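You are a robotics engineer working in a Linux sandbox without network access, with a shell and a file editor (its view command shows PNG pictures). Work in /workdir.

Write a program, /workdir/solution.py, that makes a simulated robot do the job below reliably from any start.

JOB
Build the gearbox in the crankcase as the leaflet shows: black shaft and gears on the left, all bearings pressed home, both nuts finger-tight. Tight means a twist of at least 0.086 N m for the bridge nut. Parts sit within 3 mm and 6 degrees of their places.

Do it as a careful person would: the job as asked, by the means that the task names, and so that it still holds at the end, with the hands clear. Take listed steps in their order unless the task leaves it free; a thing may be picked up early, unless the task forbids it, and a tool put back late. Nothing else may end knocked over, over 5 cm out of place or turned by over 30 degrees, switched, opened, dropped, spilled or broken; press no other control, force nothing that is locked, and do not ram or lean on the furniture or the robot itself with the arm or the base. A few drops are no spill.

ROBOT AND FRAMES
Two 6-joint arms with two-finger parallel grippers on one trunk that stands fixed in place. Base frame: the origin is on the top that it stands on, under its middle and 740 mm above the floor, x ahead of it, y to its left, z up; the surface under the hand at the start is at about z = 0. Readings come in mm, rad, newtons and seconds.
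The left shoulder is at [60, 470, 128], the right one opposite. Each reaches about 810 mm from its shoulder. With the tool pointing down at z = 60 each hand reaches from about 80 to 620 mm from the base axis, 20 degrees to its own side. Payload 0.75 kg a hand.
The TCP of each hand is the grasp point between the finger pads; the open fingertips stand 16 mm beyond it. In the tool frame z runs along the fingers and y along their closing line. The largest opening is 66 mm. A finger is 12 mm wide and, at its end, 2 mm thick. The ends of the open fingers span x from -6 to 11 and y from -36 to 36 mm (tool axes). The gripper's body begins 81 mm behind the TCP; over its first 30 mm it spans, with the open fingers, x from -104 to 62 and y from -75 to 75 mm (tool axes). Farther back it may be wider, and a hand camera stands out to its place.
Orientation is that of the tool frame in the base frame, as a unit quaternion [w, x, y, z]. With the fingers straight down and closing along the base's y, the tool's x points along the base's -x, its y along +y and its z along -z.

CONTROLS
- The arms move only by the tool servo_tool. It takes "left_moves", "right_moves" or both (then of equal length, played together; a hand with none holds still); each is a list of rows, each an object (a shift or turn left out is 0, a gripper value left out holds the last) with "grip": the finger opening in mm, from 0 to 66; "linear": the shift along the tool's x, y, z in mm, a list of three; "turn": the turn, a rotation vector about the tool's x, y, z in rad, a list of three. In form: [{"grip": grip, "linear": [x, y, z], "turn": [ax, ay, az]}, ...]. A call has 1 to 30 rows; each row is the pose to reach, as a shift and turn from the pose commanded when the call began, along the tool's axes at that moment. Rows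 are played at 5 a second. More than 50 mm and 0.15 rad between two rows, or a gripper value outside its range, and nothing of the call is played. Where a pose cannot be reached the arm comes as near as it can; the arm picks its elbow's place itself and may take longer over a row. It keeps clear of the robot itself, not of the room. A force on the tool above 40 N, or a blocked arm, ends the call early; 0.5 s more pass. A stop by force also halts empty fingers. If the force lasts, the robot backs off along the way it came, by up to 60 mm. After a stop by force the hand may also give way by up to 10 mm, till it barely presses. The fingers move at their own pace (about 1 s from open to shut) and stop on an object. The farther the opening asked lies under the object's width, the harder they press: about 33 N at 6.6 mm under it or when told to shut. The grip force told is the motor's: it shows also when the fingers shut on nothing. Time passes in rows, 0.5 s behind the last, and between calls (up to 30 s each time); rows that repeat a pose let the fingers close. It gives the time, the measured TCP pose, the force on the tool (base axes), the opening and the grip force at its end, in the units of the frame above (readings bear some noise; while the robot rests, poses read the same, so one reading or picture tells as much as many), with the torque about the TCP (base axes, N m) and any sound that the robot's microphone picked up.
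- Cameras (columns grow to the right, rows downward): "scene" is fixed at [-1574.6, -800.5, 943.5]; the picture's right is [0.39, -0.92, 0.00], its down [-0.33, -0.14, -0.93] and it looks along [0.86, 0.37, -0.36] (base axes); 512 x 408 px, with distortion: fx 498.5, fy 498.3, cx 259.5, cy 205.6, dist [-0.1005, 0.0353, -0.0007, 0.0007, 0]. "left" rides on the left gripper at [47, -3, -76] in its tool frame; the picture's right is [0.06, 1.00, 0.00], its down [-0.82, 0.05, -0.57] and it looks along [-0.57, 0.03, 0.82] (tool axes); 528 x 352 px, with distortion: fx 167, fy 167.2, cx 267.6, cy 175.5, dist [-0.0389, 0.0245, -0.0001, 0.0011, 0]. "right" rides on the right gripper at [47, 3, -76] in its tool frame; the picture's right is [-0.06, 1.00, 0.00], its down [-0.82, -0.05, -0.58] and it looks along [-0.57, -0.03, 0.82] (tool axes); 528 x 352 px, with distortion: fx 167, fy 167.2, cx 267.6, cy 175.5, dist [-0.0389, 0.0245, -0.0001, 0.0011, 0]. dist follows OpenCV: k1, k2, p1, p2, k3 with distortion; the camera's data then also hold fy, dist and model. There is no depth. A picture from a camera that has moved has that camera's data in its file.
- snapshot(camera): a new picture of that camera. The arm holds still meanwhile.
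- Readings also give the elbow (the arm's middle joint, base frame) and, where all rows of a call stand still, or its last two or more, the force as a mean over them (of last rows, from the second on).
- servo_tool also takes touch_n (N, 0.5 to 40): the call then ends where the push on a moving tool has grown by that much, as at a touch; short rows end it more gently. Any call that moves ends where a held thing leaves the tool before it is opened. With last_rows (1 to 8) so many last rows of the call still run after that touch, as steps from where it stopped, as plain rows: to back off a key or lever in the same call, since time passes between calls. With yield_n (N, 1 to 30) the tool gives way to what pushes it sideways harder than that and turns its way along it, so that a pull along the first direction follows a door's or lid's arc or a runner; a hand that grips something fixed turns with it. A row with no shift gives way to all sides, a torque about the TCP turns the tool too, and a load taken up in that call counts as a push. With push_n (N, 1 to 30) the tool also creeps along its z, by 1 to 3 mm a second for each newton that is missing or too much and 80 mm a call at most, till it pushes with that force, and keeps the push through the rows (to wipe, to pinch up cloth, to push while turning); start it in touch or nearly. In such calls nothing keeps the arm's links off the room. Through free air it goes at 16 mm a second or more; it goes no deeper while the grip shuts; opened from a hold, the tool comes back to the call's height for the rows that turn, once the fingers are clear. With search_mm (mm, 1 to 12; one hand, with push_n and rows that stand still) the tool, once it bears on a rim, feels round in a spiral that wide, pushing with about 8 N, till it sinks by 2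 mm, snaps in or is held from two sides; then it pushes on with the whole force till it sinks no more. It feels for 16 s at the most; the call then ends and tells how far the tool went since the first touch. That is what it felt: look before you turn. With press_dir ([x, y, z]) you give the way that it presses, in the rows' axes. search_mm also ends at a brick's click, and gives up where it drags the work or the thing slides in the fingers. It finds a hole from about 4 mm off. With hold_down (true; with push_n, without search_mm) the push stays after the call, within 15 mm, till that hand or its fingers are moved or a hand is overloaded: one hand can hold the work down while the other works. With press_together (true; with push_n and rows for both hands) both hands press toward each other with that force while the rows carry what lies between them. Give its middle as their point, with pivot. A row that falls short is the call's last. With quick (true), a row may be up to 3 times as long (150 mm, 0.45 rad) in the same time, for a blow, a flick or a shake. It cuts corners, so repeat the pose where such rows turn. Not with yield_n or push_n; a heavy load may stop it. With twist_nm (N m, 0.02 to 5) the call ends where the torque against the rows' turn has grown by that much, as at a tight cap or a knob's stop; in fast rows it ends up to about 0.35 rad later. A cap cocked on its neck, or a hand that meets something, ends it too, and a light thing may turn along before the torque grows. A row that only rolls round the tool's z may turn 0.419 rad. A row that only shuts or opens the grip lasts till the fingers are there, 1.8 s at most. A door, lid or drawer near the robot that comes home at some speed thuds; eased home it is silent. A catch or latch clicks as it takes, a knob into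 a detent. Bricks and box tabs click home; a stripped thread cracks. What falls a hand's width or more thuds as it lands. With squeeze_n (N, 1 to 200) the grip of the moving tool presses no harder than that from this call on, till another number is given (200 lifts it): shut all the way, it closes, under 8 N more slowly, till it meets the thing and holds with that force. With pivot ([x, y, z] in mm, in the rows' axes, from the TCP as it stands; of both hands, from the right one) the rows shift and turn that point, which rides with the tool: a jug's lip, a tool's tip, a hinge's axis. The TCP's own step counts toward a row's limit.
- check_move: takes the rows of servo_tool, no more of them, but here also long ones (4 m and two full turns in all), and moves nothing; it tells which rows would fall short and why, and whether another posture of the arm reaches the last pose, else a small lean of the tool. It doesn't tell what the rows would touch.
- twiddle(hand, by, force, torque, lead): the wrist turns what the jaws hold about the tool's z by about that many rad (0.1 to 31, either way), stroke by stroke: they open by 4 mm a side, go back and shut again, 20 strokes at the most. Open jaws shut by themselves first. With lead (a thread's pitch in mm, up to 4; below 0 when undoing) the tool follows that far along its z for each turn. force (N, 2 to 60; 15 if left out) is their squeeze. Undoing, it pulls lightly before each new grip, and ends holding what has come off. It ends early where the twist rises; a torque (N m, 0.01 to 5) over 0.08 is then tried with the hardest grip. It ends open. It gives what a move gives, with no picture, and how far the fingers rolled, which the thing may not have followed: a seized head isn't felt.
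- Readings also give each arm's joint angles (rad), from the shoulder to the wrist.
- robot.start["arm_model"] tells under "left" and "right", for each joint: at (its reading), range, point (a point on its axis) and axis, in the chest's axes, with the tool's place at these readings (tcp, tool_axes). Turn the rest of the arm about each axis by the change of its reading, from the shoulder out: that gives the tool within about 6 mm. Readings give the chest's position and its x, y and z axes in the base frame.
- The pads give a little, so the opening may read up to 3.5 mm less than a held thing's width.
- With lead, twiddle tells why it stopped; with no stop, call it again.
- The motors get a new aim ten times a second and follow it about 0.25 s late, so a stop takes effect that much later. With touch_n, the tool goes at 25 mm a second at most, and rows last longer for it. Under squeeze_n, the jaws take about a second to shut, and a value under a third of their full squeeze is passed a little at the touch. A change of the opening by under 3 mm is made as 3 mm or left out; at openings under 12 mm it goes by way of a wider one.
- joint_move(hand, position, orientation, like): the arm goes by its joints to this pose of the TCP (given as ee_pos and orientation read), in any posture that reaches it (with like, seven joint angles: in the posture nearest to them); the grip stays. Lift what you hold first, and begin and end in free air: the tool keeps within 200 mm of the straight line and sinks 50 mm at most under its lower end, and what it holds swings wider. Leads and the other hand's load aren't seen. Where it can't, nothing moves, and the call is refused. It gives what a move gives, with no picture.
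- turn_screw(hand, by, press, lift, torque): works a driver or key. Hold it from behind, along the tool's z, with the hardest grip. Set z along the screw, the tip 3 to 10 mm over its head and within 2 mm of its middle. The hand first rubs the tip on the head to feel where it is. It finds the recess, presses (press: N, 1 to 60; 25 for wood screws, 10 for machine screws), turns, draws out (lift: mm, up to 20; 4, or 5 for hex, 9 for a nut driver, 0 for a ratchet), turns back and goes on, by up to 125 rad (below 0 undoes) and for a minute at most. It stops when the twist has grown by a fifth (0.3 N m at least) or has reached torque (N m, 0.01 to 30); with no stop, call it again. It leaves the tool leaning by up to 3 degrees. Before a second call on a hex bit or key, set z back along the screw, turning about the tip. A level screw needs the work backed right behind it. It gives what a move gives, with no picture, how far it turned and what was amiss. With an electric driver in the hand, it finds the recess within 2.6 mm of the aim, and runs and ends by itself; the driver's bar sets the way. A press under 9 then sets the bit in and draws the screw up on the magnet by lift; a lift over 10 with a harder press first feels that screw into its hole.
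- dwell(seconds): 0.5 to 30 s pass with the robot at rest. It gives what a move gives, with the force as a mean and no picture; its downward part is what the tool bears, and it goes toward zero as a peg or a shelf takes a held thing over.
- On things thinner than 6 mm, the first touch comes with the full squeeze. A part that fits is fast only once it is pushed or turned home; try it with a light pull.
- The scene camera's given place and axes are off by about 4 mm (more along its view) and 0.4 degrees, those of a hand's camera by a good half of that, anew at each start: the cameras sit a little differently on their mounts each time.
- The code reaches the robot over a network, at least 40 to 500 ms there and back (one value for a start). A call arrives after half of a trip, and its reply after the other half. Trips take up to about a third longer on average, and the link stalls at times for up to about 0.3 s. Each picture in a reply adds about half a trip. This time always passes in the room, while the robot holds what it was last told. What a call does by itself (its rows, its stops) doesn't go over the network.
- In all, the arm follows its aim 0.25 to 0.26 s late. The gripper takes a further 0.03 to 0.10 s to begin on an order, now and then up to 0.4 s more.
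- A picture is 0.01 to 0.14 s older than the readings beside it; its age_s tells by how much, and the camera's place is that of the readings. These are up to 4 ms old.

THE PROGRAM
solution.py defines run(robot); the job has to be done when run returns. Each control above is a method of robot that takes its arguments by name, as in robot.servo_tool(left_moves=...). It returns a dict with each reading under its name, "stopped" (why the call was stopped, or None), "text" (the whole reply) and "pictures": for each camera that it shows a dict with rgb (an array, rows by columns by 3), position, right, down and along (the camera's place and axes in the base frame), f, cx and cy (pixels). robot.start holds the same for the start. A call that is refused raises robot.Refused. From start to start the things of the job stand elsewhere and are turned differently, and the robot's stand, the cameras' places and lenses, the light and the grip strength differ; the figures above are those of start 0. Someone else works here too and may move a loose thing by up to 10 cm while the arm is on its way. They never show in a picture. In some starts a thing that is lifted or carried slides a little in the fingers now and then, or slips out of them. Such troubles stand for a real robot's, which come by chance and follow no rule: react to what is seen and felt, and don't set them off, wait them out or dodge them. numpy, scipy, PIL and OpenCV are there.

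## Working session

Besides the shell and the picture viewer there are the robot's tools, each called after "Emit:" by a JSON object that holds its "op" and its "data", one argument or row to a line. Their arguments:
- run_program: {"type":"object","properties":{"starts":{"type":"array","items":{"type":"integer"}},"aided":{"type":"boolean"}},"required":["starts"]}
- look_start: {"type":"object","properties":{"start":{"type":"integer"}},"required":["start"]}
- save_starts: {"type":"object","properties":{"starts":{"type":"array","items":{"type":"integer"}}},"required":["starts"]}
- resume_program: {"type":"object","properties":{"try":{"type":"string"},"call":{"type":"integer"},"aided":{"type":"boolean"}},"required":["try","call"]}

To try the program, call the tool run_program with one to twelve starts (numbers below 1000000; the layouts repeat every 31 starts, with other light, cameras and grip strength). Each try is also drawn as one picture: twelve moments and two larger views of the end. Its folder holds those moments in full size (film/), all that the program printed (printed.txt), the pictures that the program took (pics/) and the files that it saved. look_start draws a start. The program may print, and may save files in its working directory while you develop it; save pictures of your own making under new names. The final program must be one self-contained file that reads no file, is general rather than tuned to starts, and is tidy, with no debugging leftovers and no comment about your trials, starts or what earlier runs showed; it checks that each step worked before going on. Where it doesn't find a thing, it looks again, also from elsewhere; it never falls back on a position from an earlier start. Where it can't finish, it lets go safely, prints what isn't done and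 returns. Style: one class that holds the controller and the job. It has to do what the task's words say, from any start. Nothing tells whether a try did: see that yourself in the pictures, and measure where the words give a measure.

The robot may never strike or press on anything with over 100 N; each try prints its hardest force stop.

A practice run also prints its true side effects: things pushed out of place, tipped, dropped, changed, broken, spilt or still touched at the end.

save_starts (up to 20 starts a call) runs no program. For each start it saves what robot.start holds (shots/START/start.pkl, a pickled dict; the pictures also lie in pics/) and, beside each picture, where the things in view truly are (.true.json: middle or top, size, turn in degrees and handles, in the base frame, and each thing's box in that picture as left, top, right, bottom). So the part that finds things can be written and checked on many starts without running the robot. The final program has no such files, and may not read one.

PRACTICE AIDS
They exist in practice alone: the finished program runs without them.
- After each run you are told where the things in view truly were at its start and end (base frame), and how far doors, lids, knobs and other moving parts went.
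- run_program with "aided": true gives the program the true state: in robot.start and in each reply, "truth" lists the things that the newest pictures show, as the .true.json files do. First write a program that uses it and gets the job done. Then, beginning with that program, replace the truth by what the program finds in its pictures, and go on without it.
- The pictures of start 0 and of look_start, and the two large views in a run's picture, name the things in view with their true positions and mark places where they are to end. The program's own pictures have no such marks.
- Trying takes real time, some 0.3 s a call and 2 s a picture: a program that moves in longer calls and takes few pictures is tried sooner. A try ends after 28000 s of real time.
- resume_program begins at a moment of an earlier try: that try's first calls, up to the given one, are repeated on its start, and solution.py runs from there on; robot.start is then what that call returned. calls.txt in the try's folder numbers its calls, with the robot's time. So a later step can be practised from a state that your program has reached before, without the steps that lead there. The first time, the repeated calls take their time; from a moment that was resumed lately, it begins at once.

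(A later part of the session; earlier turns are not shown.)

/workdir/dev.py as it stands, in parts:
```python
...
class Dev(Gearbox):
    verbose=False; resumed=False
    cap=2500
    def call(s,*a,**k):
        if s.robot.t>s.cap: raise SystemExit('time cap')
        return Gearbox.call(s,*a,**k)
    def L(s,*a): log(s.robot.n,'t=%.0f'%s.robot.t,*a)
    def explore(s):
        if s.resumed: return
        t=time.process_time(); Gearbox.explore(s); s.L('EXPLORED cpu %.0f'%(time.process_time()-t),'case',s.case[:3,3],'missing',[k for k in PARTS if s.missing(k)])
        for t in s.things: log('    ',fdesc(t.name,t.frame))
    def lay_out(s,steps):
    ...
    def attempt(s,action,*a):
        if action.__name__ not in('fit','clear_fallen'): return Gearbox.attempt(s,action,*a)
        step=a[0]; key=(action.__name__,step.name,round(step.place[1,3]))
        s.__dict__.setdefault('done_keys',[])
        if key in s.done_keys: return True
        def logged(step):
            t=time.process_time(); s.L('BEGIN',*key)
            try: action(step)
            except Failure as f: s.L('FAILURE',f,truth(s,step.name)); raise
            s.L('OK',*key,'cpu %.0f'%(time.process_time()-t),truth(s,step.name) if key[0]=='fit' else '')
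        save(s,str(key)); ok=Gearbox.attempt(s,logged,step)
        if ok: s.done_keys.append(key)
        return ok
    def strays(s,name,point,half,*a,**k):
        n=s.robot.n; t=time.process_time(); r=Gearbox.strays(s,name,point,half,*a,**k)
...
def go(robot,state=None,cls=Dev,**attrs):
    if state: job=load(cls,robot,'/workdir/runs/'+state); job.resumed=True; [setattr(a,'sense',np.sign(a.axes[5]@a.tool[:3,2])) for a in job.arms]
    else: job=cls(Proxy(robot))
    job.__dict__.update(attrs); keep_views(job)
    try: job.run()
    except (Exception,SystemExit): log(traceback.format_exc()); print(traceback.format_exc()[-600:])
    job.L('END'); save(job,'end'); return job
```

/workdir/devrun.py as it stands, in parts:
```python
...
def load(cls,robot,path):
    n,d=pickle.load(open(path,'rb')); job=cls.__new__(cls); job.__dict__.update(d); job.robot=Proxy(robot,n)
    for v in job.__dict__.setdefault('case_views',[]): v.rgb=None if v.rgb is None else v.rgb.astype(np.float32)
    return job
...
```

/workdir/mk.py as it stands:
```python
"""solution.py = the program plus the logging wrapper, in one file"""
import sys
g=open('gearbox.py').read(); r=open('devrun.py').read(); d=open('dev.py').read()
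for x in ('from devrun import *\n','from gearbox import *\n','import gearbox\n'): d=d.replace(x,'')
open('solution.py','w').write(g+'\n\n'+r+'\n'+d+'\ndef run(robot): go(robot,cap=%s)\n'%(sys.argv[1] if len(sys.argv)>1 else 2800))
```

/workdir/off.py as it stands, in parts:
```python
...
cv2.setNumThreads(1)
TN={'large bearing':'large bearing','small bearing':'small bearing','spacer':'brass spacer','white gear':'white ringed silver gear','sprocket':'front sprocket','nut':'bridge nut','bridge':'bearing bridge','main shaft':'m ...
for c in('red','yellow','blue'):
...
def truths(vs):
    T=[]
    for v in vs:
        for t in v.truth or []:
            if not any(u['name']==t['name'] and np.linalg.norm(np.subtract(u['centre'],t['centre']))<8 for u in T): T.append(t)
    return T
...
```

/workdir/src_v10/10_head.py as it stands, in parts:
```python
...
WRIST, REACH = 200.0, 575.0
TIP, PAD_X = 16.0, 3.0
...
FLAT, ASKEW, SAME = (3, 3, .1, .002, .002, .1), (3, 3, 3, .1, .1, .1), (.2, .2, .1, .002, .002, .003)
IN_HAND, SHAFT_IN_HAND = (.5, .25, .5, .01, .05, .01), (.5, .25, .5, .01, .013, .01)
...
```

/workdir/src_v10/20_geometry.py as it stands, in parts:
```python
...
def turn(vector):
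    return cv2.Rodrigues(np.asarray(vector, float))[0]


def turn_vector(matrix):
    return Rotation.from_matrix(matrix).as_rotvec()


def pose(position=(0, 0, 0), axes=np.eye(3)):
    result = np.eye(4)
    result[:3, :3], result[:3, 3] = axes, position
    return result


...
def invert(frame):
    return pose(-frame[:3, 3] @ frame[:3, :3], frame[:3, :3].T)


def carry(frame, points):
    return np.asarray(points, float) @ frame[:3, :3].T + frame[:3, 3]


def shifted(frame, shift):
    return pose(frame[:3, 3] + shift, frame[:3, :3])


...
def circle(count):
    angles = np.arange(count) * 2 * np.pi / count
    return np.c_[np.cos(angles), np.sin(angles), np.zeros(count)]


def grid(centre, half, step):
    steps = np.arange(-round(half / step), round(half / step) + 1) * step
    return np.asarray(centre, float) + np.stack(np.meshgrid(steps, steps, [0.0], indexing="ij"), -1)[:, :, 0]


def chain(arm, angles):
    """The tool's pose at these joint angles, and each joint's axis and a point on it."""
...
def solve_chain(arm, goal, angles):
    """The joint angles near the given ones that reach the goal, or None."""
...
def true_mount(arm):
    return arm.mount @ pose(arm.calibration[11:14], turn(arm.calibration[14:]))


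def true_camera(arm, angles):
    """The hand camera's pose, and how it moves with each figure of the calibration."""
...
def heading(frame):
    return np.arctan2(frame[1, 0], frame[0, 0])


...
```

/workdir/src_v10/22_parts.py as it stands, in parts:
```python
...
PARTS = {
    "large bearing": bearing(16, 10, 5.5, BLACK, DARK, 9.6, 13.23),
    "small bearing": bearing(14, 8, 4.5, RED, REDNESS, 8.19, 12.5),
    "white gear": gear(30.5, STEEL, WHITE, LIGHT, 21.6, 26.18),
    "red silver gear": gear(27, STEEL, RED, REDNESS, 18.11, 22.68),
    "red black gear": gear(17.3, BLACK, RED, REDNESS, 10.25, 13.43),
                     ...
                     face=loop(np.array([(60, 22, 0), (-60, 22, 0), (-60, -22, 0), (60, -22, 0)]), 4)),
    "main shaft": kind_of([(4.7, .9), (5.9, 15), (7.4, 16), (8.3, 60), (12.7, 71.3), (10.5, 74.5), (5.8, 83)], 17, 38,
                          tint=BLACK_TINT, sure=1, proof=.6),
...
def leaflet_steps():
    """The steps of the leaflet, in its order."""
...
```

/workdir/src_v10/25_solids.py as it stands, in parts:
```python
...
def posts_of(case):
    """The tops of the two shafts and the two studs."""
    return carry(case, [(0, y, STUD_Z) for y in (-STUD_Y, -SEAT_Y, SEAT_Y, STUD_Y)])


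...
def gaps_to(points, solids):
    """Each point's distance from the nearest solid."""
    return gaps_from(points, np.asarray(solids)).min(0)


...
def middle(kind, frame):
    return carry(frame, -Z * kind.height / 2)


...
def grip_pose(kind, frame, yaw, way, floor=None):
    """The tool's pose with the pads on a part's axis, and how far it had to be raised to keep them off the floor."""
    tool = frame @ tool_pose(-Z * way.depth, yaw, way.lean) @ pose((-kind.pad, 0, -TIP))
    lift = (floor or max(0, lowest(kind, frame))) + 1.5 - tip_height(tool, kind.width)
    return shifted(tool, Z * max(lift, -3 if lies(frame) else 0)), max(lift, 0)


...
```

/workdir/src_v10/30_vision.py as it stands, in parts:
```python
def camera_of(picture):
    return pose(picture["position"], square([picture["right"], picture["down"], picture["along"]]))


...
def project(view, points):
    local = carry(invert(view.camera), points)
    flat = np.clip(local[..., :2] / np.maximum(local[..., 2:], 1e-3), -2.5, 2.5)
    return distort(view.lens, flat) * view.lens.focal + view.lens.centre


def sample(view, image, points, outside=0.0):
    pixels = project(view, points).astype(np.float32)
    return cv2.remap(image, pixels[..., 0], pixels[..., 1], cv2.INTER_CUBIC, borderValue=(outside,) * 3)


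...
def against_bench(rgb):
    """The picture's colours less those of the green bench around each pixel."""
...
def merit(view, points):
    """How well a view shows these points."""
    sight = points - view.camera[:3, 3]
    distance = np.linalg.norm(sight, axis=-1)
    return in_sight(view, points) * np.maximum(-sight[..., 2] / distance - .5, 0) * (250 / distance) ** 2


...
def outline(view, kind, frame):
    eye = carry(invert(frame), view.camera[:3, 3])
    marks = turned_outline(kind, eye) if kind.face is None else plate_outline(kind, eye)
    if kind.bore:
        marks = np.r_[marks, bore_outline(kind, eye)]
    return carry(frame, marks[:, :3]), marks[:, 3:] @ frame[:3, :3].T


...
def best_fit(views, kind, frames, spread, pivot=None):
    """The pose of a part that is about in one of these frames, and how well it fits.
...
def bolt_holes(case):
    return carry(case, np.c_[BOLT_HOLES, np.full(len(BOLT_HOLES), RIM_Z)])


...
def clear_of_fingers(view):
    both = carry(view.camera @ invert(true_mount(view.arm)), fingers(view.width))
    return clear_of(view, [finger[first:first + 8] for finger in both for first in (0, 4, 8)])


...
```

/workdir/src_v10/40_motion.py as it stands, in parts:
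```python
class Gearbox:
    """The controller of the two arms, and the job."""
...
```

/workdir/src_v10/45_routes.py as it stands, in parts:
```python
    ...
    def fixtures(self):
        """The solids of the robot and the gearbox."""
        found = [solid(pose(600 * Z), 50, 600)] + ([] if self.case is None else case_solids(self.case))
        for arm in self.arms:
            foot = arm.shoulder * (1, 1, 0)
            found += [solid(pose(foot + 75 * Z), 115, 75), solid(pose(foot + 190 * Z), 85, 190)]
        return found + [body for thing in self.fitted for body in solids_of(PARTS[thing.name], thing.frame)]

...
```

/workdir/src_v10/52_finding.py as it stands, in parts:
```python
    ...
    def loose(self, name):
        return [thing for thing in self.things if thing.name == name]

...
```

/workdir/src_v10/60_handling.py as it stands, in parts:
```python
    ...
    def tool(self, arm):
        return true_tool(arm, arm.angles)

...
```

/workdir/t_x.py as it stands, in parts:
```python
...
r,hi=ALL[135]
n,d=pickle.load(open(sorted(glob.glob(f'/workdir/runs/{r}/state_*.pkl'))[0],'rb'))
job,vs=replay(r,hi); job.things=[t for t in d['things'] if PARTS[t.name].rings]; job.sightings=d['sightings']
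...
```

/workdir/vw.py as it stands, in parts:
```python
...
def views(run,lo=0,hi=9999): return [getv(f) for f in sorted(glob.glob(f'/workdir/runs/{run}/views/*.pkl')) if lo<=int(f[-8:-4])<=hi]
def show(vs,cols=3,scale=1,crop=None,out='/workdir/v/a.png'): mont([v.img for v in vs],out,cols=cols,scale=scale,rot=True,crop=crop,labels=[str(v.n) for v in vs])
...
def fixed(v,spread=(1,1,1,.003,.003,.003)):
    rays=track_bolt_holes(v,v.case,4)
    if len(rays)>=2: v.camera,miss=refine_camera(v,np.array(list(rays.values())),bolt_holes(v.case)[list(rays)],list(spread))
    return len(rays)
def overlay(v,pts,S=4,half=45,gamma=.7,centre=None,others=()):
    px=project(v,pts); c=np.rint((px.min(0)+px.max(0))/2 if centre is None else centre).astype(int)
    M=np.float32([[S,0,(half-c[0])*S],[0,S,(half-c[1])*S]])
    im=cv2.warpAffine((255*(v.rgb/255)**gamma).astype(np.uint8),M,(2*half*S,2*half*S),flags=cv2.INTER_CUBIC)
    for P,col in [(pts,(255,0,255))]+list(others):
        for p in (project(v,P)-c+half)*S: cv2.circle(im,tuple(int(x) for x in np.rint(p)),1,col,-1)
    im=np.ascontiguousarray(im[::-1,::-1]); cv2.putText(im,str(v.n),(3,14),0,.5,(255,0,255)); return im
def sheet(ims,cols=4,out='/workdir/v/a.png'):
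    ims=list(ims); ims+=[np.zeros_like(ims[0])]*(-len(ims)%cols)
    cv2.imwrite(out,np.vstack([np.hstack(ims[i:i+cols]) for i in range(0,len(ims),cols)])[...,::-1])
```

```bash
cd /workdir; cat > t_l.py <<'EOF'
from off2 import *
ims=[]
for s in (20,26):
    r=f'062_start{s}'; vs=views(r,0,120); T=truths(vs)
    print(s,[ {k:v for k,v in t.items() if k!='box'} for t in T if t['name'] in('leaflet','main shaft','shaft board')])
    n,d=pickle.load(open(sorted(glob.glob(f'runs/{r}/state_*.pkl'))[0],'rb'))
    arms={a.side:a for a in d['arms']}
    for v in vs: v.arm=arms[v.side]; v.camera=true_camera(v.arm,v.angles)[0]
    P=grid((520,200,0),130,.7)
    best=sorted(vs,key=lambda v:-merit(v,np.array([500,200,0.])))[:4]
    for v in best:
        im=sample(v,v.rgb,P).clip(0,255).astype(np.uint8).copy()
        for w in d['walls']:
            g=gaps_to(P+5*Z,[w]); im[np.abs(g)<.5]=(255,0,255)
        im=np.ascontiguousarray(im[::-1,::-1]); cv2.putText(im,str(v.n),(3,14),0,.5,(255,0,255)); ims.append(im)
sheet(ims)
EOF
python3 t_l.py
```

```text
20 [{'name': 'main shaft', 'centre': [498.0, 227.0, 11.0], 'size': [28.0, 27.0, 83.0], 'yaw': -96.0, 'tilt': 97, 'foot_top_z': [-12.0, 34.0]}, {'name': 'shaft board', 'centre': [408.0, 196.0, 8.0], 'size': [120.0, 44.0, 16.0], 'yaw': -94.0, 'tilt': 0, 'foot_top_z': [0.0, 16.0]}, {'name': 'leaflet', 'centre': [555.0, -16.0, 133.0], 'size': [420.0, 193.0, 265.0], 'yaw': -91.0, 'tilt': 0, 'foot_top_z': [0.0, 265.0]}]
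26 [{'name': 'main shaft', 'centre': [498.0, 204.0, 12.0], 'size': [28.0, 27.0, 83.0], 'yaw': 63.0, 'tilt': 97, 'foot_top_z': [-10.0, 33.0]}, {'name': 'leaflet', 'centre': [565.0, -44.0, 133.0], 'size': [420.0, 193.0, 265.0], 'yaw': -90.0, 'tilt': 0, 'foot_top_z': [0.0, 265.0]}, {'name': 'shaft board', 'centre': [406.0, 170.0, 8.0], 'size': [120.0, 44.0, 16.0], 'yaw': -90.0, 'tilt': 0, 'foot_top_z': [0.0, 16.0]}]
```

View /workdir/v/a.png

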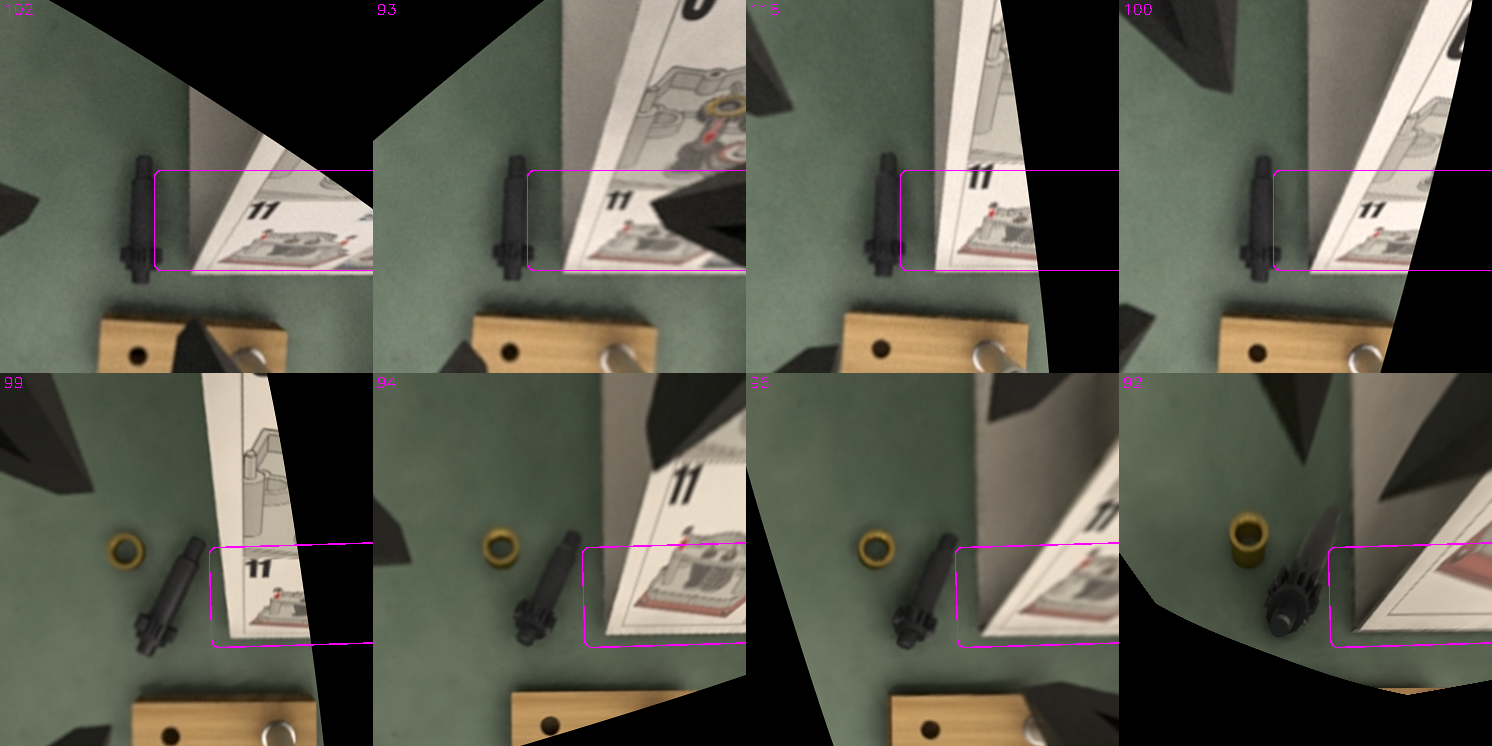

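```bash
cd /workdir; sed -i "s/print(traceback.format_exc()\[-600:\])/print(traceback.format_exc()[-600:] if 'SystemExit' not in traceback.format_exc() else 'dev stop')/" dev.py; python3 - <<'EOF'
s=open('/workdir/dev.py').read()
s=s.replace("""        if ok: s.done_keys.append(key)
""","""        if ok: s.done_keys.append(key)
        if key[0]=='fit' and step.name==s.stop_after or not ok and s.stop_after: raise SystemExit('stop')
""").replace("    cap=2500\n","    cap=2500; stop_after=None\n")
open('/workdir/dev.py','w').write(s)
s=open('/workdir/mk.py').read()
s=s.replace("""go(robot,cap=%s)\\n'%(sys.argv[1] if len(sys.argv)>1 else 2800))""","""go(robot,cap=%s,stop_after=%r)\\n'%(sys.argv[1] if len(sys.argv)>1 else 2800,sys.argv[2] if len(sys.argv)>2 else None))""")
open('/workdir/mk.py','w').write(s)
EOF
python3 mk.py 1250 bridge; tail -2 solution.py
```

```text
def run(robot): go(robot,cap=1250,stop_after='bridge')
```

Emit:
{"op": "run_program", "data": {
  "starts": [23,24],
  "aided": true
}}

```text
start 23: the program ran to its end; ended at 947 s after 591 calls; force stops 0; side effects: none; picture: runs/063_start23/film.png
truly, at the start (base frame, mm): main shaft middle [494.0, 244.0, 42.0], turned 45.0 degrees; output shaft middle [366.0, 214.0, 56.0], turned -86.0 degrees; white ringed silver gear middle [106.0, -303.0, 6.0], turned 54.0 degrees; red ringed black gear middle [118.0, 137.0, 6.0], turned -102.0 degrees; red ringed silver gear middle [242.0, -243.0, 6.0], turned -172.0 degrees; yellow ringed black gear middle [87.0, 324.0, 6.0], turned -129.0 degrees; yellow ringed silver gear middle [58.0, -127.0, 6.0], turned -177.0 degrees; blue ringed silver gear middle [242.0, -337.0, 6.0], turned 129.0 degrees; brass spacer middle [260.0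, 145.0, 4.0], turned -32.0 degrees; brass spacer middle [332.0, 381.0, 4.0], turned 82.0 degrees; bearing bridge middle [344.0, -201.0, 5.0], turned -78.0 degrees; front sprocket middle [359.0, -396.0, 6.0], turned 99.0 degrees; large bearing middle [330.0, 150.0, 5.0], turned -73.0 degrees; large bearing middle [212.0, 269.0, 5.0], turned -164.0 degrees; small bearing middle [388.0, 407.0, 4.0], turned 154.0 degrees; bridge nut middle [321.0, -325.0, 5.0], turned 134.0 degrees
truly, at the end (base frame, mm): main shaft middle [226.0, 21.0, 73.0], turned -15.0 degrees; output shaft middle [226.0, -21.0, 80.0], turned -101.0 degrees; white ringed silver gear middle [226.0, -21.0, 49.0], turned -165.0 degrees; red ringed silver gear middle [226.0, -21.0, 61.0], turned -159.0 degrees; yellow ringed black gear middle [226.0, 21.0, 73.0], turned 21.0 degrees; yellow ringed silver gear middle [226.0, -21.0, 73.0], turned -160.0 degrees; blue ringed black gear middle [226.0, 21.0, 85.0], turned -153.0 degrees; blue ringed silver gear middle [226.0, -21.0, 85.0], turned -152.0 degrees; brass spacer middle [226.0, 20.0, 95.0], turned 177.0 degrees; brass spacer middle [226.0, -21.0, 95.0], turned 7.0 degrees; bearing bridge middle [226.0, 0.0, 105.0], turned -90.0 degrees; front sprocket middle [359.0, -396.0, 6.0], turned 99.0 degrees; large bearing middle [226.0, 21.0, 35.0], turned -27.0 degrees; small bearing middle [388.0, 407.0, 4.0], turned 154.0 degrees; bridge nut middle [321.0, -325.0, 5.0], turned 134.0 degrees; small bearing middle [212.0, 393.0, 4.0], turned 163.0 degrees
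Trouble: the large bearing is not where it was.
Trouble: the large bearing does not go in.
Trouble: the large bearing does not go in.
Trouble: the large bearing has stuck on its way in.
dev stop

start 24: the program ran to its end; ended at 910 s after 602 calls; force stops 0; side effects: none; picture: runs/063_start24/film.png
truly, at the start (base frame, mm): main shaft middle [427.0, 407.0, 42.0], turned -46.0 degrees; output shaft middle [374.0, 212.0, 56.0], turned -121.0 degrees; white ringed silver gear middle [126.0, -203.0, 6.0], turned -78.0 degrees; red ringed black gear middle [245.0, 399.0, 6.0], turned 115.0 degrees; red ringed silver gear middle [381.0, -101.0, 6.0], turned 88.0 degrees; yellow ringed black gear middle [214.0, 464.0, 6.0], turned 82.0 degrees; yellow ringed silver gear middle [137.0, -48.0, 6.0], turned -20.0 degrees; blue ringed black gear middle [219.0, 273.0, 6.0], turned 173.0 degrees; blue ringed silver gear middle [266.0, -162.0, 6.0], turned -168.0 degrees; brass spacer middle [214.0, 190.0, 4.0], turned -63.0 degrees; brass spacer middle [376.0, 458.0, 4.0], turned 150.0 degrees; bearing bridge middle [458.0, -43.0, 5.0], turned 93.0 degrees; front sprocket middle [211.0, -390.0, 6.0], turned -21.0 degrees; large bearing middle [282.0, 204.0, 5.0], turned -110.0 degrees; large bearing middle [296.0, 306.0, 5.0], turned 110.0 degrees; small bearing middle [358.0, 351.0, 4.0], turned 70.0 degrees
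truly, at the end (base frame, mm): main shaft middle [276.0, 70.0, 73.0], turned -105.0 degrees; output shaft middle [276.0, 30.0, 80.0], turned -138.0 degrees; white ringed silver gear middle [276.0, 30.0, 49.0], turned -94.0 degrees; red ringed silver gear middle [276.0, 30.0, 61.0], turned 73.0 degrees; yellow ringed silver gear middle [276.0, 29.0, 73.0], turned -24.0 degrees; blue ringed black gear middle [276.0, 71.0, 85.0], turned -173.0 degrees; blue ringed silver gear middle [276.0, 29.0, 85.0], turned -160.0 degrees; brass spacer middle [276.0, 71.0, 95.0], turned -48.0 degrees; brass spacer middle [276.0, 30.0, 95.0], turned 89.0 degrees; bearing bridge middle [276.0, 50.0, 105.0], turned 90.0 degrees; front sprocket middle [211.0, -390.0, 6.0], turned -21.0 degrees; bridge nut middle [378.0, -189.0, 5.0], turned 24.0 degrees; bridge nut middle [440.0, -387.0, 5.0], turned -176.0 degrees; shaft board middle [392.0, 243.0, 8.0], turned -122.0 degrees; leaflet middle [603.0, 3.0, 133.0], turned -91.0 degrees; box of nitrile gloves middle [656.0, -480.0, 33.0], turned -95.0 degrees
Trouble: the large bearing slipped in the fingers.
Trouble: the main shaft does not go in.
dev stop
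```

```bash
cd /workdir; grep -A200 "BEGIN fit large bearing" runs/063_start23/log.txt | grep -B200 -m1 "BEGIN fit output" | cut -c1-200 | head -120; grep -A40 "BEGIN fit bridge" runs/063_start23/log.txt | cut -c1-200;  echo; grep -A40 "BEGIN fit bridge" runs/063_start24/log.txt | cut -c1-200
```

```text
94 t=256 BEGIN fit large bearing -21
94 t=256 take left large bearing [210.1 268.6   5. ] tilt 0 yaw 0 grip yaw -1.05 lean 0.00
96 t=261 FAILURE the large bearing is not where it was [([330.0, 150.0, 5.0], 0, -73.0), ([292.0, 213.0, 5.0], 0, -164.0)]
96 t=261 BEGIN fit large bearing -21
96 t=261   scan large bearing 1
98 t=264   look_at [210.1 268.6   0. ] left
98 t=264 take left large bearing [290.5 212.4   5. ] tilt 0 yaw -0 grip yaw -0.52 lean 0.10
105 t=274   width 30.4
107 t=278   held [ 0.5 -0.   0.3] [ 0. -0. -0.] mid [  0.2 -18.6  59.4] [([330.0, 150.0, 5.0], 0, -73.0), ([226.0, -18.0, 59.0], 1, 151.0)]
115 t=286   sink to 5.5 of 2.7 [-1.9  5.7 10.7] [-0.2  0.4]
117 t=288   held [ 0.3 -0.  -0.2] [ 0.1 -3.8 -0. ] mid [ -0.1 -20.4  49.7] [([330.0, 150.0, 5.0], 0, -73.0), ([226.0, -20.0, 50.0], 3, 151.0)]
124 t=295   sink to 5.8 of 2.4 [-0.8  4.5 10.3] [0.1 0.6]
126 t=296   held [ 0.1 -0.1  0. ] [ 0.1 -2.2  0. ] mid [  0.2 -19.9  48.4] [([330.0, 150.0, 5.0], 0, -73.0), ([226.0, -19.0, 48.0], 1, 151.0)]
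127 t=298 FAILURE the large bearing does not go in [([330.0, 150.0, 5.0], 0, -73.0), ([226.0, -21.0, 54.0], 1, 151.0)]
127 t=298 put_down left large bearing [210. 240.   5.] tilt 0 yaw 123
129 t=303   held [-0. -0.  0.] [ 0.  -0.2  0. ] mid [-14.9 238.   43.5] [([330.0, 150.0, 5.0], 0, -73.0), ([210.0, 238.0, 44.0], 1, -176.0)]
131 t=306   sink to -0.3 of -0.5 [ 1.1 -0.1  1.2] [-0.1  0.2]
133 t=309 BEGIN fit large bearing -21
133 t=309 take left large bearing [209.9 240.1   5. ] tilt 0 yaw 123 grip yaw -2.88 lean 0.00
140 t=318   width 30.4
142 t=323   held [-0.1 -0.   0.3] [0.  0.3 0. ] mid [ -0.9 -20.4  57.2] [([330.0, 150.0, 5.0], 0, -73.0), ([225.0, -20.0, 57.0], 1, -179.0)]
149 t=330   sink to 5.9 of 2.3 [-1.6  2.9 11.5] [-0.3  0.2]
151 t=331   held [ 0.5  0.1 -0.1] [-0.  -5.9 -0. ] mid [  1.5 -20.8  51.6] [([330.0, 150.0, 5.0], 0, -73.0), ([228.0, -21.0, 51.0], 6, -178.0)]
152 t=333 FAILURE the large bearing does not go in [([330.0, 150.0, 5.0], 0, -73.0), ([228.0, -22.0, 55.0], 7, -178.0)]
152 t=333 put_down left large bearing [210. 270.   5.] tilt 0 yaw 127
154 t=338   held [-0.  0.  0.] [-0.  -0.5 -0. ] mid [-14.1 269.1  39. ] [([330.0, 150.0, 5.0], 0, -73.0), ([210.0, 269.0, 39.0], 2, 174.0)]
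156 t=341   sink to 0.1 of -0.5 [1.  0.8 3.1] [-0.1  0.7]
158 t=344 BEGIN fit large bearing -21
158 t=344 take left large bearing [209.9 270.7   5. ] tilt 0 yaw 127 grip yaw -3.14 lean 0.00
165 t=353   width 30.4
167 t=357   held [ 0.5 -0.1  0.4] [ 0.1 -0.1  0. ] mid [  3.6 -20.9  56. ] [([330.0, 150.0, 5.0], 0, -73.0), ([229.0, -21.0, 56.0], 1, -178.0)]
173 t=364   sink to 4.1 of 3.0 [-0.7 -0.3  4.1] [-0.7  0.6]
174 t=364   held [ 0.7  0.1 -0.2] [ 0.1 -6.8  0. ] mid [ -0.2 -20.5  39.5] [([330.0, 150.0, 5.0], 0, -73.0), ([226.0, -20.0, 39.0], 7, -178.0)]
177 t=366   inspect (array([0.5, 0.7, 3.9]), 'tilt 7')
177 t=366 FAILURE the large bearing has stuck on its way in [([330.0, 150.0, 5.0], 0, -73.0), ([226.0, -20.0, 39.0], 7, -178.0)]
177 t=366 BEGIN fit large bearing -21
177 t=366 take right large bearing [223.6 -20.7  38.9] tilt 7 yaw 90 grip yaw 0.79 lean 0.00
187 t=386   width 30.4
189 t=389   held [0.5 0.8 0.3] [ 0.1 -0.   0.1] mid [ -1.6 -20.   61.8] [([330.0, 150.0, 5.0], 0, -73.0), ([224.0, -20.0, 62.0], 1, 92.0)]
196 t=396   sink to 6.0 of 2.5 [-0.2 -0.8 10.7] [-0.1  0.7]
198 t=398   held [ 0.2  0.  -0.1] [-0.1 -3.   0. ] mid [  0.3 -20.4  52. ] [([330.0, 150.0, 5.0], 0, -73.0), ([226.0, -21.0, 52.0], 3, 92.0)]
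205 t=405   sink to 3.0 of 2.9 [-0.5  0.7  2.2] [-0.3  0.7]
206 t=405   held [ 0.   0.  -0.1] [-0.  0. -0.] mid [  0.3 -20.3  37.9] [([330.0, 150.0, 5.0], 0, -73.0), ([226.0, -20.0, 38.0], 1, 92.0)]
209 t=408   inspect (array([ 0.2, -0.1,  1.2]), 'tilt 0')
218 t=420   push right 35 snapped True
220 t=422   inspect (array([ 0.3, -0.1, -0.3]), 'tilt 0')
220 t=422 OK fit large bearing -21 cpu 2 [([330.0, 150.0, 5.0], 0, -73.0), ([226.0, -21.0, 35.0], 0, 92.0)]
220 STATE ('fit', 'large bearing', 21) t=422
220 t=422 BEGIN fit large bearing 21
220 t=422 take left large bearing [328.6 149.1   5. ] tilt 0 yaw 0 grip yaw -1.57 lean 0.00
228 t=438   width 30.7
230 t=442   held [1.1 0.  0.6] [ 0.1 -0.3  0. ] mid [-2.1 21.2 60.1] [([223.0, 21.0, 60.0], 0, -28.0), ([226.0, -21.0, 35.0], 0, 92.0)]
236 t=448   sink to 3.2 of 2.8 [ 0.3 -1.1  7.3] [-0.3  0.6]
237 t=448   held [ 0.  0. -0.] [0.  0.2 0. ] mid [ 0.4 20.5 38.4] [([226.0, 21.0, 38.0], 0, -27.0), ([226.0, -21.0, 35.0], 0, 92.0)]
240 t=451   inspect (array([-0.1, -0.1,  1.1]), 'tilt 1')
249 t=463   push left 35 snapped True
251 t=465   inspect (array([-0.2, -0.1, -0.1]), 'tilt 1')
251 t=465 OK fit large bearing 21 cpu 2 [([226.0, 21.0, 35.0], 0, -27.0), ([226.0, -21.0, 35.0], 0, 92.0)]
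251 STATE ('fit', 'output shaft', -21) t=465
251 t=465 BEGIN fit output shaft -21
564 t=910 BEGIN fit bridge 0
564 t=910 take right bridge [ 340.6 -201.8    5. ] tilt 0 yaw 101 grip yaw 0.00 lean 0.30
574 t=928   width 40.3
576 t=932   held [ 0.3 -0.1 -0.1] [-0.  -0.2 -0.1] mid [  2.6  -1.  147.6] [([228.0, -2.0, 147.0], 1, -90.0)]
587 t=944   sink to 0.1 of 0.5 [-1.1 -0.8  7.5] [-0.6  0.5]
588 t=944   held [ 0.1 -0.  -0.2] [ 0.  -0.1  0. ] mid [  0.4   0.9 105.4] [([226.0, 0.0, 105.0], 1, -90.0)]
591 t=947   inspect (array([ 0.1, -0.1,  0.9]), 'tilt 0')
591 t=947 OK fit bridge 0 cpu 2 [([226.0, 0.0, 105.0], 0, -90.0)]
Traceback (most recent call last):
  File "solution.py", line 2245, in go
    try: job.run()
         ~~~~~~~^^
  File "solution.py", line 2130, in run
    while steps and self.attempt(self.fit, steps[0]):
                    ~~~~~~~~~~~~^^^^^^^^^^^^^^^^^^^^
  File "solution.py", line 2212, in attempt
    if key[0]=='fit' and step.name==s.stop_after or not ok and s.stop_after: raise SystemExit('stop')
                                                                             ^^^^^^^^^^^^^^^^^^^^^^^^
SystemExit: stop

591 t=947 END
591 STATE end t=947

563 t=855 BEGIN fit bridge 0
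563 t=855 take left bridge [458.8 -47.7   5. ] tilt 0 yaw 93 grip yaw -3.14 lean 0.70
571 t=868   width 40.5
571 t=868 put_down left bridge [120. 150.   5.] tilt 0 yaw 101
573 t=873   held [-0.2  0.  -1.6] [ 0.  -0.1  0.3] mid [-156.1  108.1   41.1] [([119.0, 153.0, 43.0], 2, 100.0)]
575 t=876   sink to 1.3 of -0.2 [-0.8 -1.   4.8] [-0.2 -1.2]
577 t=880 take left bridge [119.9 148.8   5. ] tilt 0 yaw 101 grip yaw -3.14 lean 0.30
584 t=890   width 40.5
586 t=894   held [ 0.1  0.  -0.1] [-0.  -0.1 -0.1] mid [  1.8  -1.3 145.4] [([277.0, 49.0, 145.0], 0, 91.0)]
598 t=906   sink to 0.7 of 0.5 [ 0.1 -0.9  1.6] [0.4 0.1]
599 t=906   held [ 0.   0.  -0.1] [ 0.   0.1 -0.1] mid [  0.8  -0.4 105.6] [([276.0, 50.0, 105.0], 0, 90.0)]
602 t=910   inspect (array([ 0. , -0.3,  0.3]), 'tilt 0')
602 t=910 OK fit bridge 0 cpu 3 [([276.0, 50.0, 105.0], 0, 90.0)]
Traceback (most recent call last):
  File "solution.py", line 2245, in go
    try: job.run()
         ~~~~~~~^^
  File "solution.py", line 2130, in run
    while steps and self.attempt(self.fit, steps[0]):
                    ~~~~~~~~~~~~^^^^^^^^^^^^^^^^^^^^
  File "solution.py", line 2212, in attempt
    if key[0]=='fit' and step.name==s.stop_after or not ok and s.stop_after: raise SystemExit('stop')
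                                                                             ^^^^^^^^^^^^^^^^^^^^^^^^
SystemExit: stop

602 t=910 END
602 STATE end t=910
```

```bash
cd /workdir; cat > pv.py <<'EOF'
"""views from a pure run's pics, with the calibration of a dev state of the same start"""
from off2 import *
def pics(run,state,lo,hi,width=None):
    n,d=pickle.load(open(state,'rb')); job=Gearbox.__new__(Gearbox); job.__dict__.update(d); arms={a.side:a for a in job.arms}; out=[]
    for f in sorted(glob.glob(f'/workdir/runs/{run}/pics/*.json'),key=lambda f:int(os.path.basename(f).split('_')[0])):
        k,side=os.path.basename(f)[:-5].split('_'); k=int(k)
        if not lo<=k<=hi or side=='scene': continue
        p=json.load(open(f)); arm=arms[side]; tool=camera_of(p)@invert(arm.mount); w=carry(tool,-WRIST*Z)-arm.shoulder
        seed=np.array([np.arctan2(w[1],w[0])*arm.axes[0,2],.2,1.3,0,1.6,0]); t,axes,_=chain(arm,seed); seed[5]=np.arctan2(np.cross(t[:3,1],tool[:3,1])@axes[5],t[:3,1]@tool[:3,1])
        ang=solve_chain(arm,tool,seed); img=cv2.imread(f[:-5]+'.png')[...,::-1].copy(); rgb=img.astype(np.float32)
        v=Record(n=k,side=side,arm=arm,angles=ang,width=width or 66,camera=true_camera(arm,ang)[0],lens=Record(focal=np.array([p['f'],p['fy']]),centre=np.array([p['cx'],p['cy']]),distortion=p['dist']),rgb=rgb,img=img,colours=against_bench(rgb),screens=np.array(job.fixtures()),case=job.case)
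        v.clear=clear_of_fingers(v); out.append(v)
    return job,out
EOF
cat > t_br.py <<'EOF'
from pv import *
job,vs=pics('061_start23','runs/063_start23/state_0564.pkl',611,790,40.3)
kind=PARTS['bridge']; thing=job.loose('bridge')[0]; arm=job.arms[1]; step=[s for s in leaflet_steps() if s.name=='bridge'][0]; step.frame=job.case@step.place
way=Record(arm=arm,lean=.3,depth=7); goal=grip_pose(kind,thing.frame,0,way)[0]; arm.held=invert(goal)@thing.frame; arm.load=thing; ims=[]
for v in vs[1:14]:
    bel=v.camera.copy(); k=fixed(v); tool=v.camera@invert(true_mount(arm))
    pads = tool @ pose((kind.pad, 0, TIP))
    frames = [shifted(pads @ pose(axes=turn(Y * swivel)) @ invert(pads) @ tool @ arm.held, -Z * slide) for slide in (0, 4, 8) for swivel in (0, .25, -.25)]
    f,share=best_fit([v],kind,frames,IN_HAND,pads)
    ok=share>.42; old=arm.held
    if ok: arm.held=invert(tool)@f
    o=invert(job.case)@f
    print(v.n,'holes',k,'fix',(v.camera-bel)[:3,3],'share %.2f'%share,'held',arm.held[:3,3],np.degrees(turn_vector(arm.held[:3,:3]@turn(Y*np.pi).T)),'in case',o[:3,3],'tilt',np.degrees(o[:3,2])[:2],'yaw %.1f'%np.degrees(heading(o)),'tool lean %.1f'%np.degrees(np.arccos(-tool[2,2])))
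    ims.append(overlay(v,outline(v,kind,f)[0],S=2,half=110,centre=project(v,middle(kind,f))+(0,-30),others=[(np.r_[posts_of(job.case),bolt_holes(job.case)],(255,255,0))]))
sheet([ims[i] for i in (0,1,2,3,5,8,11,12)])
EOF
python3 t_br.py
```

```text
620 holes 4 fix [ 0.03  0.32 -0.02] share 0.94 held [1.73 0.78 7.54] [-0.15 17.65  0.41] in case [  3.41  -2.59 149.81] tilt [-0.25  0.55] yaw 89.7 tool lean 17.1
632 holes 4 fix [0.19 0.36 0.07] share 0.91 held [1.6  0.78 7.6 ] [-0.1  19.49  0.51] in case [  0.02   0.95 142.38] tilt [0.04 2.16] yaw 90.4 tool lean 17.3
647 holes 4 fix [-0.08  0.14  0.23] share 0.85 held [1.57 0.77 7.62] [-0.01 20.7   0.63] in case [ -0.11   0.32 143.14] tilt [-0.04  0.82] yaw 90.3 tool lean 19.9
656 holes 4 fix [ 0.04  0.01 -0.08] share 0.89 held [1.63 0.77 7.51] [ 0.01 20.28  0.62] in case [  1.57   1.65 144.04] tilt [-0.45  0.44] yaw 89.9 tool lean 19.8
670 holes 4 fix [ 0.07  0.07 -0.18] share 0.90 held [1.42 0.77 7.76] [ 0.11 23.74  0.7 ] in case [  0.71   0.32 142.04] tilt [0.08 3.95] yaw 90.4 tool lean 19.8
677 holes 5 fix [ 0.11 -0.13  0.1 ] share 0.85 held [1.47 0.79 7.74] [ 0.16 23.75  0.7 ] in case [ -1.53   1.24 150.63] tilt [1.25 1.73] yaw 90.7 tool lean 22.1
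685 holes 6 fix [ 0.22 -0.01 -0.  ] share 0.87 held [1.48 0.81 7.71] [ 0.2  24.06  0.68] in case [  4.14   2.59 147.11] tilt [-0.22  0.04] yaw 89.7 tool lean 24.0
693 holes 6 fix [-0.07 -0.04 -0.06] share 0.92 held [1.5  0.79 7.68] [ 0.22 24.17  0.64] in case [  0.42   2.39 143.47] tilt [0.26 0.59] yaw 89.9 tool lean 23.6
712 holes 5 fix [ 0.21 -0.06  0.1 ] share 0.89 held [1.23 0.79 7.89] [ 0.3  27.53  0.64] in case [  0.36   0.55 138.09] tilt [-0.11  4.66] yaw 90.1 tool lean 22.9
722 holes 5 fix [ 0.07  0.07 -0.23] share 0.86 held [1.27 0.81 7.84] [ 0.35 27.32  0.59] in case [ -1.06   2.49 149.72] tilt [1.1  1.26] yaw 90.8 tool lean 26.1
731 holes 6 fix [ 0.22 -0.13 -0.06] share 0.90 held [1.24 0.8  7.88] [ 0.37 27.79  0.55] in case [  3.57  -1.6  145.22] tilt [-0.09  0.3 ] yaw 89.7 tool lean 27.5
740 holes 6 fix [ 0.2  -0.26  0.21] share 0.91 held [1.23 0.82 7.87] [ 0.38 28.02  0.48] in case [  2.76   2.41 139.8 ] tilt [0.08 0.7 ] yaw 90.1 tool lean 27.3
757 holes 5 fix [ 0.13  0.02 -0.1 ] share 0.91 held [0.93 0.81 8.16] [ 0.54 31.96  0.64] in case [ -0.2    0.53 137.22] tilt [0.87 4.24] yaw 89.7 tool lean 27.8
```

View /workdir/v/a.png

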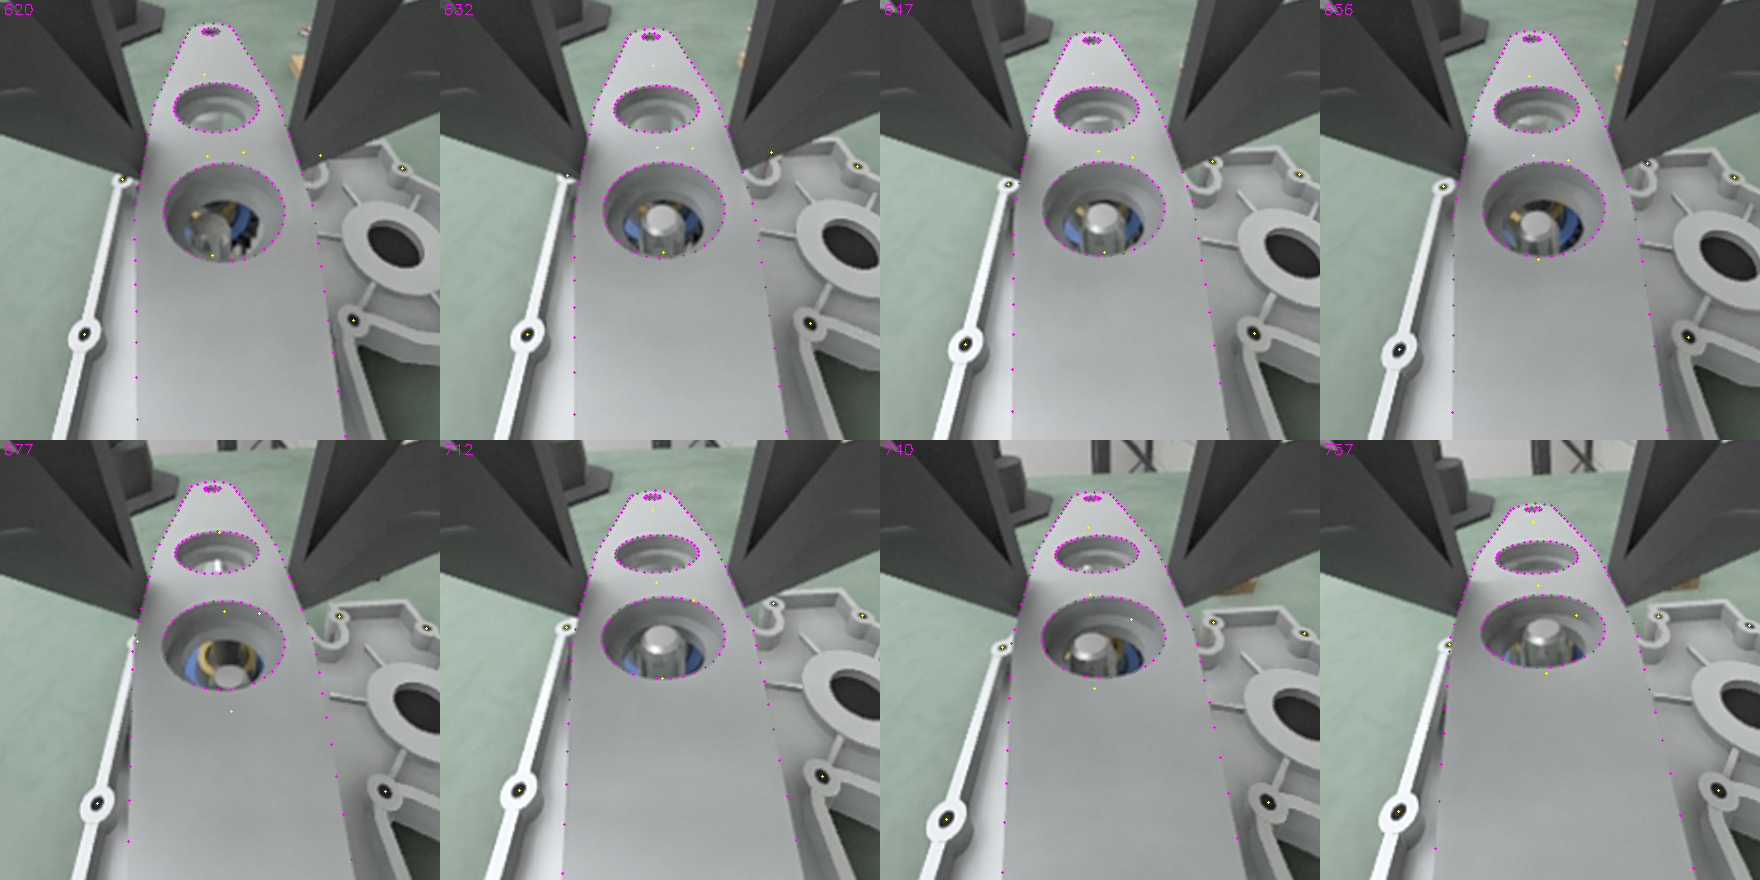

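```bash
cd /workdir; cat > t_br2.py <<'EOF'
from pv import *
job,vs=pics('061_start23','runs/063_start23/state_0564.pkl',540,612,30)
_,ref=pics('063_start23','runs/063_start23/state_0564.pkl',0,0); ref=views('063_start23',540,567)
S={(s.name,round(s.place[1,3])):s for s in leaflet_steps()}; ims=[]
def ov(v,name,y,half=30):
    st=S[name,y]; f=job.case@st.place; k=PARTS[name]
    sh=S['output shaft',-21]; fs=job.case@sh.place
    return overlay(v,outline(v,k,f)[0][::2],S=6,half=half,others=[(carry(fs,circle(12)*3.8),(255,255,0))])
for v in vs: print(v.n,v.side,fixed(v),end='; ')
for v in vs[-7:]: ims.append(ov(v,'spacer',-21,36))
for v in ref[-1:]: fixed(v); ims.append(ov(v,'spacer',-21,36))
sheet(ims)
EOF
python3 t_br2.py
```

```text
543 left 5; 549 left 4; 556 left 5; 562 left 5; 568 left 5; 583 left 7; 586 left 2; 597 left 4; 608 left 3; 611 right 0; 
```

View /workdir/v/a.png

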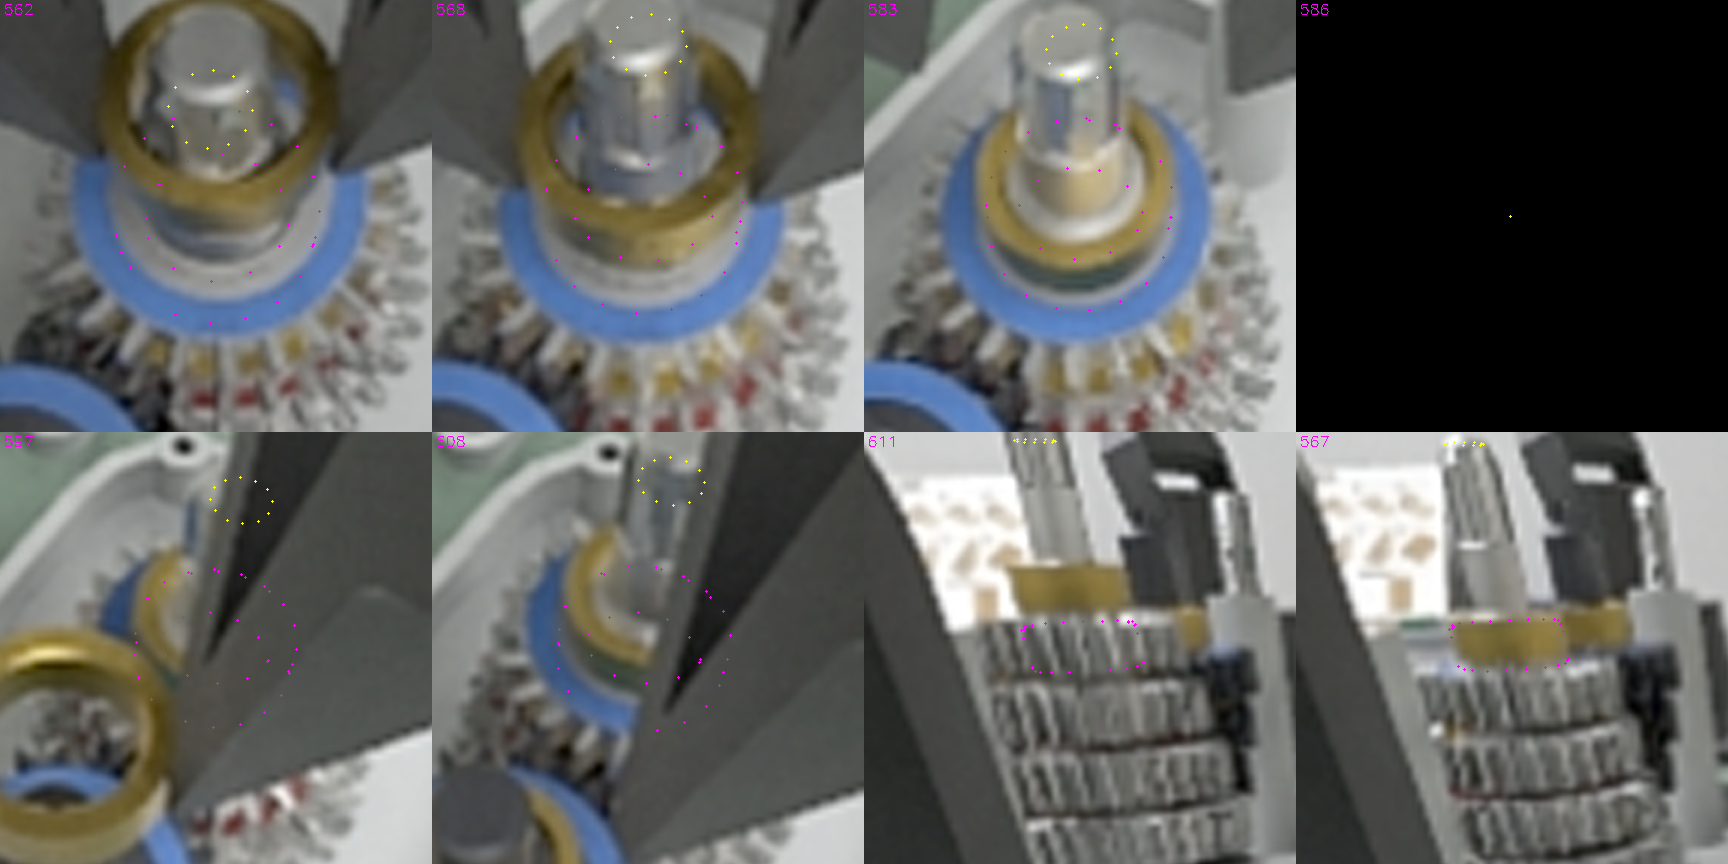

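```bash
cd /workdir; cat > t_br3.py <<'EOF'
from pv import *
job,vs=pics('061_start23','runs/063_start23/state_0564.pkl',490,609,30)
S={(s.name,round(s.place[1,3])):s for s in leaflet_steps()}
st=S['blue silver gear',-21]; f=job.case@st.place; k=PARTS[st.name]
for v in vs:
    n=fixed(v); g,sh=best_fit([v],k,[shifted(f,Z*u) for u in (0,4,8,12)],ASKEW); o=invert(job.case)@g
    print(v.n,v.side,n,'share %.2f'%sh,o[:3,3],'tilt',np.degrees(o[:2,2]), 'tool', (v.camera@invert(true_mount(v.arm)))[:3,3]-job.case[:3,3])
show([v for v in vs if 540<v.n<600],cols=4,scale=1.9,crop=(165,60,365,250))
EOF
python3 t_br3.py
```

```text
495 left 3 share 0.00 [  0.25 -20.58  91.  ] tilt [0. 0.] tool [ 0.18 21.4  99.45]
498 left 6 share 0.50 [ -0.41 -19.41  92.76] tilt [1.91 2.31] tool [  0.07  20.12 133.14]
500 left 0 share 0.00 [  0.25 -20.58  91.  ] tilt [0. 0.] tool [106.33 378.24  54.05]
508 left 6 share 0.88 [  0.23 -20.41  91.28] tilt [ 0.07 -0.79] tool [  6.2  -24.57 153.02]
519 left 5 share 0.65 [  0.87 -21.7   98.94] tilt [ 0.72 -2.38] tool [  2.6  -26.08 132.59]
527 left 5 share 0.65 [  0.82 -21.35  98.41] tilt [ 0.56 -2.22] tool [  2.09 -24.51 132.72]
534 left 4 share 0.54 [  0.7  -21.26  97.02] tilt [ 1.89 -4.5 ] tool [  2.4  -24.01 127.8 ]
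543 left 5 share 0.62 [  0.48 -20.8   97.96] tilt [ 1.41 -2.85] tool [  2.29 -24.12 131.13]
549 left 4 share 0.62 [  0.45 -20.55  98.07] tilt [ 0.53 -2.26] tool [  2.74 -24.18 132.76]
556 left 5 share 0.65 [  0.69 -21.72  98.84] tilt [ 0.61 -1.58] tool [  3.79 -27.75 131.22]
562 left 5 share 0.65 [  1.   -22.55  98.7 ] tilt [-0.04 -3.95] tool [  4.53 -28.55 131.67]
568 left 5 share 0.62 [ -0.03 -19.51  97.64] tilt [ 1.26 -0.72] tool [ -0.9  -17.17 134.54]
583 left 7 share 0.88 [ -0.17 -19.14 100.11] tilt [-3.77 11.41] tool [ -0.67 -18.23 151.  ]
586 left 2 share 0.00 [  0.25 -20.58  91.  ] tilt [0. 0.] tool [ 35.16 146.46  59.29]
597 left 4 share 0.00 [  0.25 -20.58  91.  ] tilt [0. 0.] tool [  1.23  18.55 145.31]
608 left 3 share 0.00 [  0.25 -20.58  91.  ] tilt [0. 0.] tool [  1.3   19.41 135.02]
```

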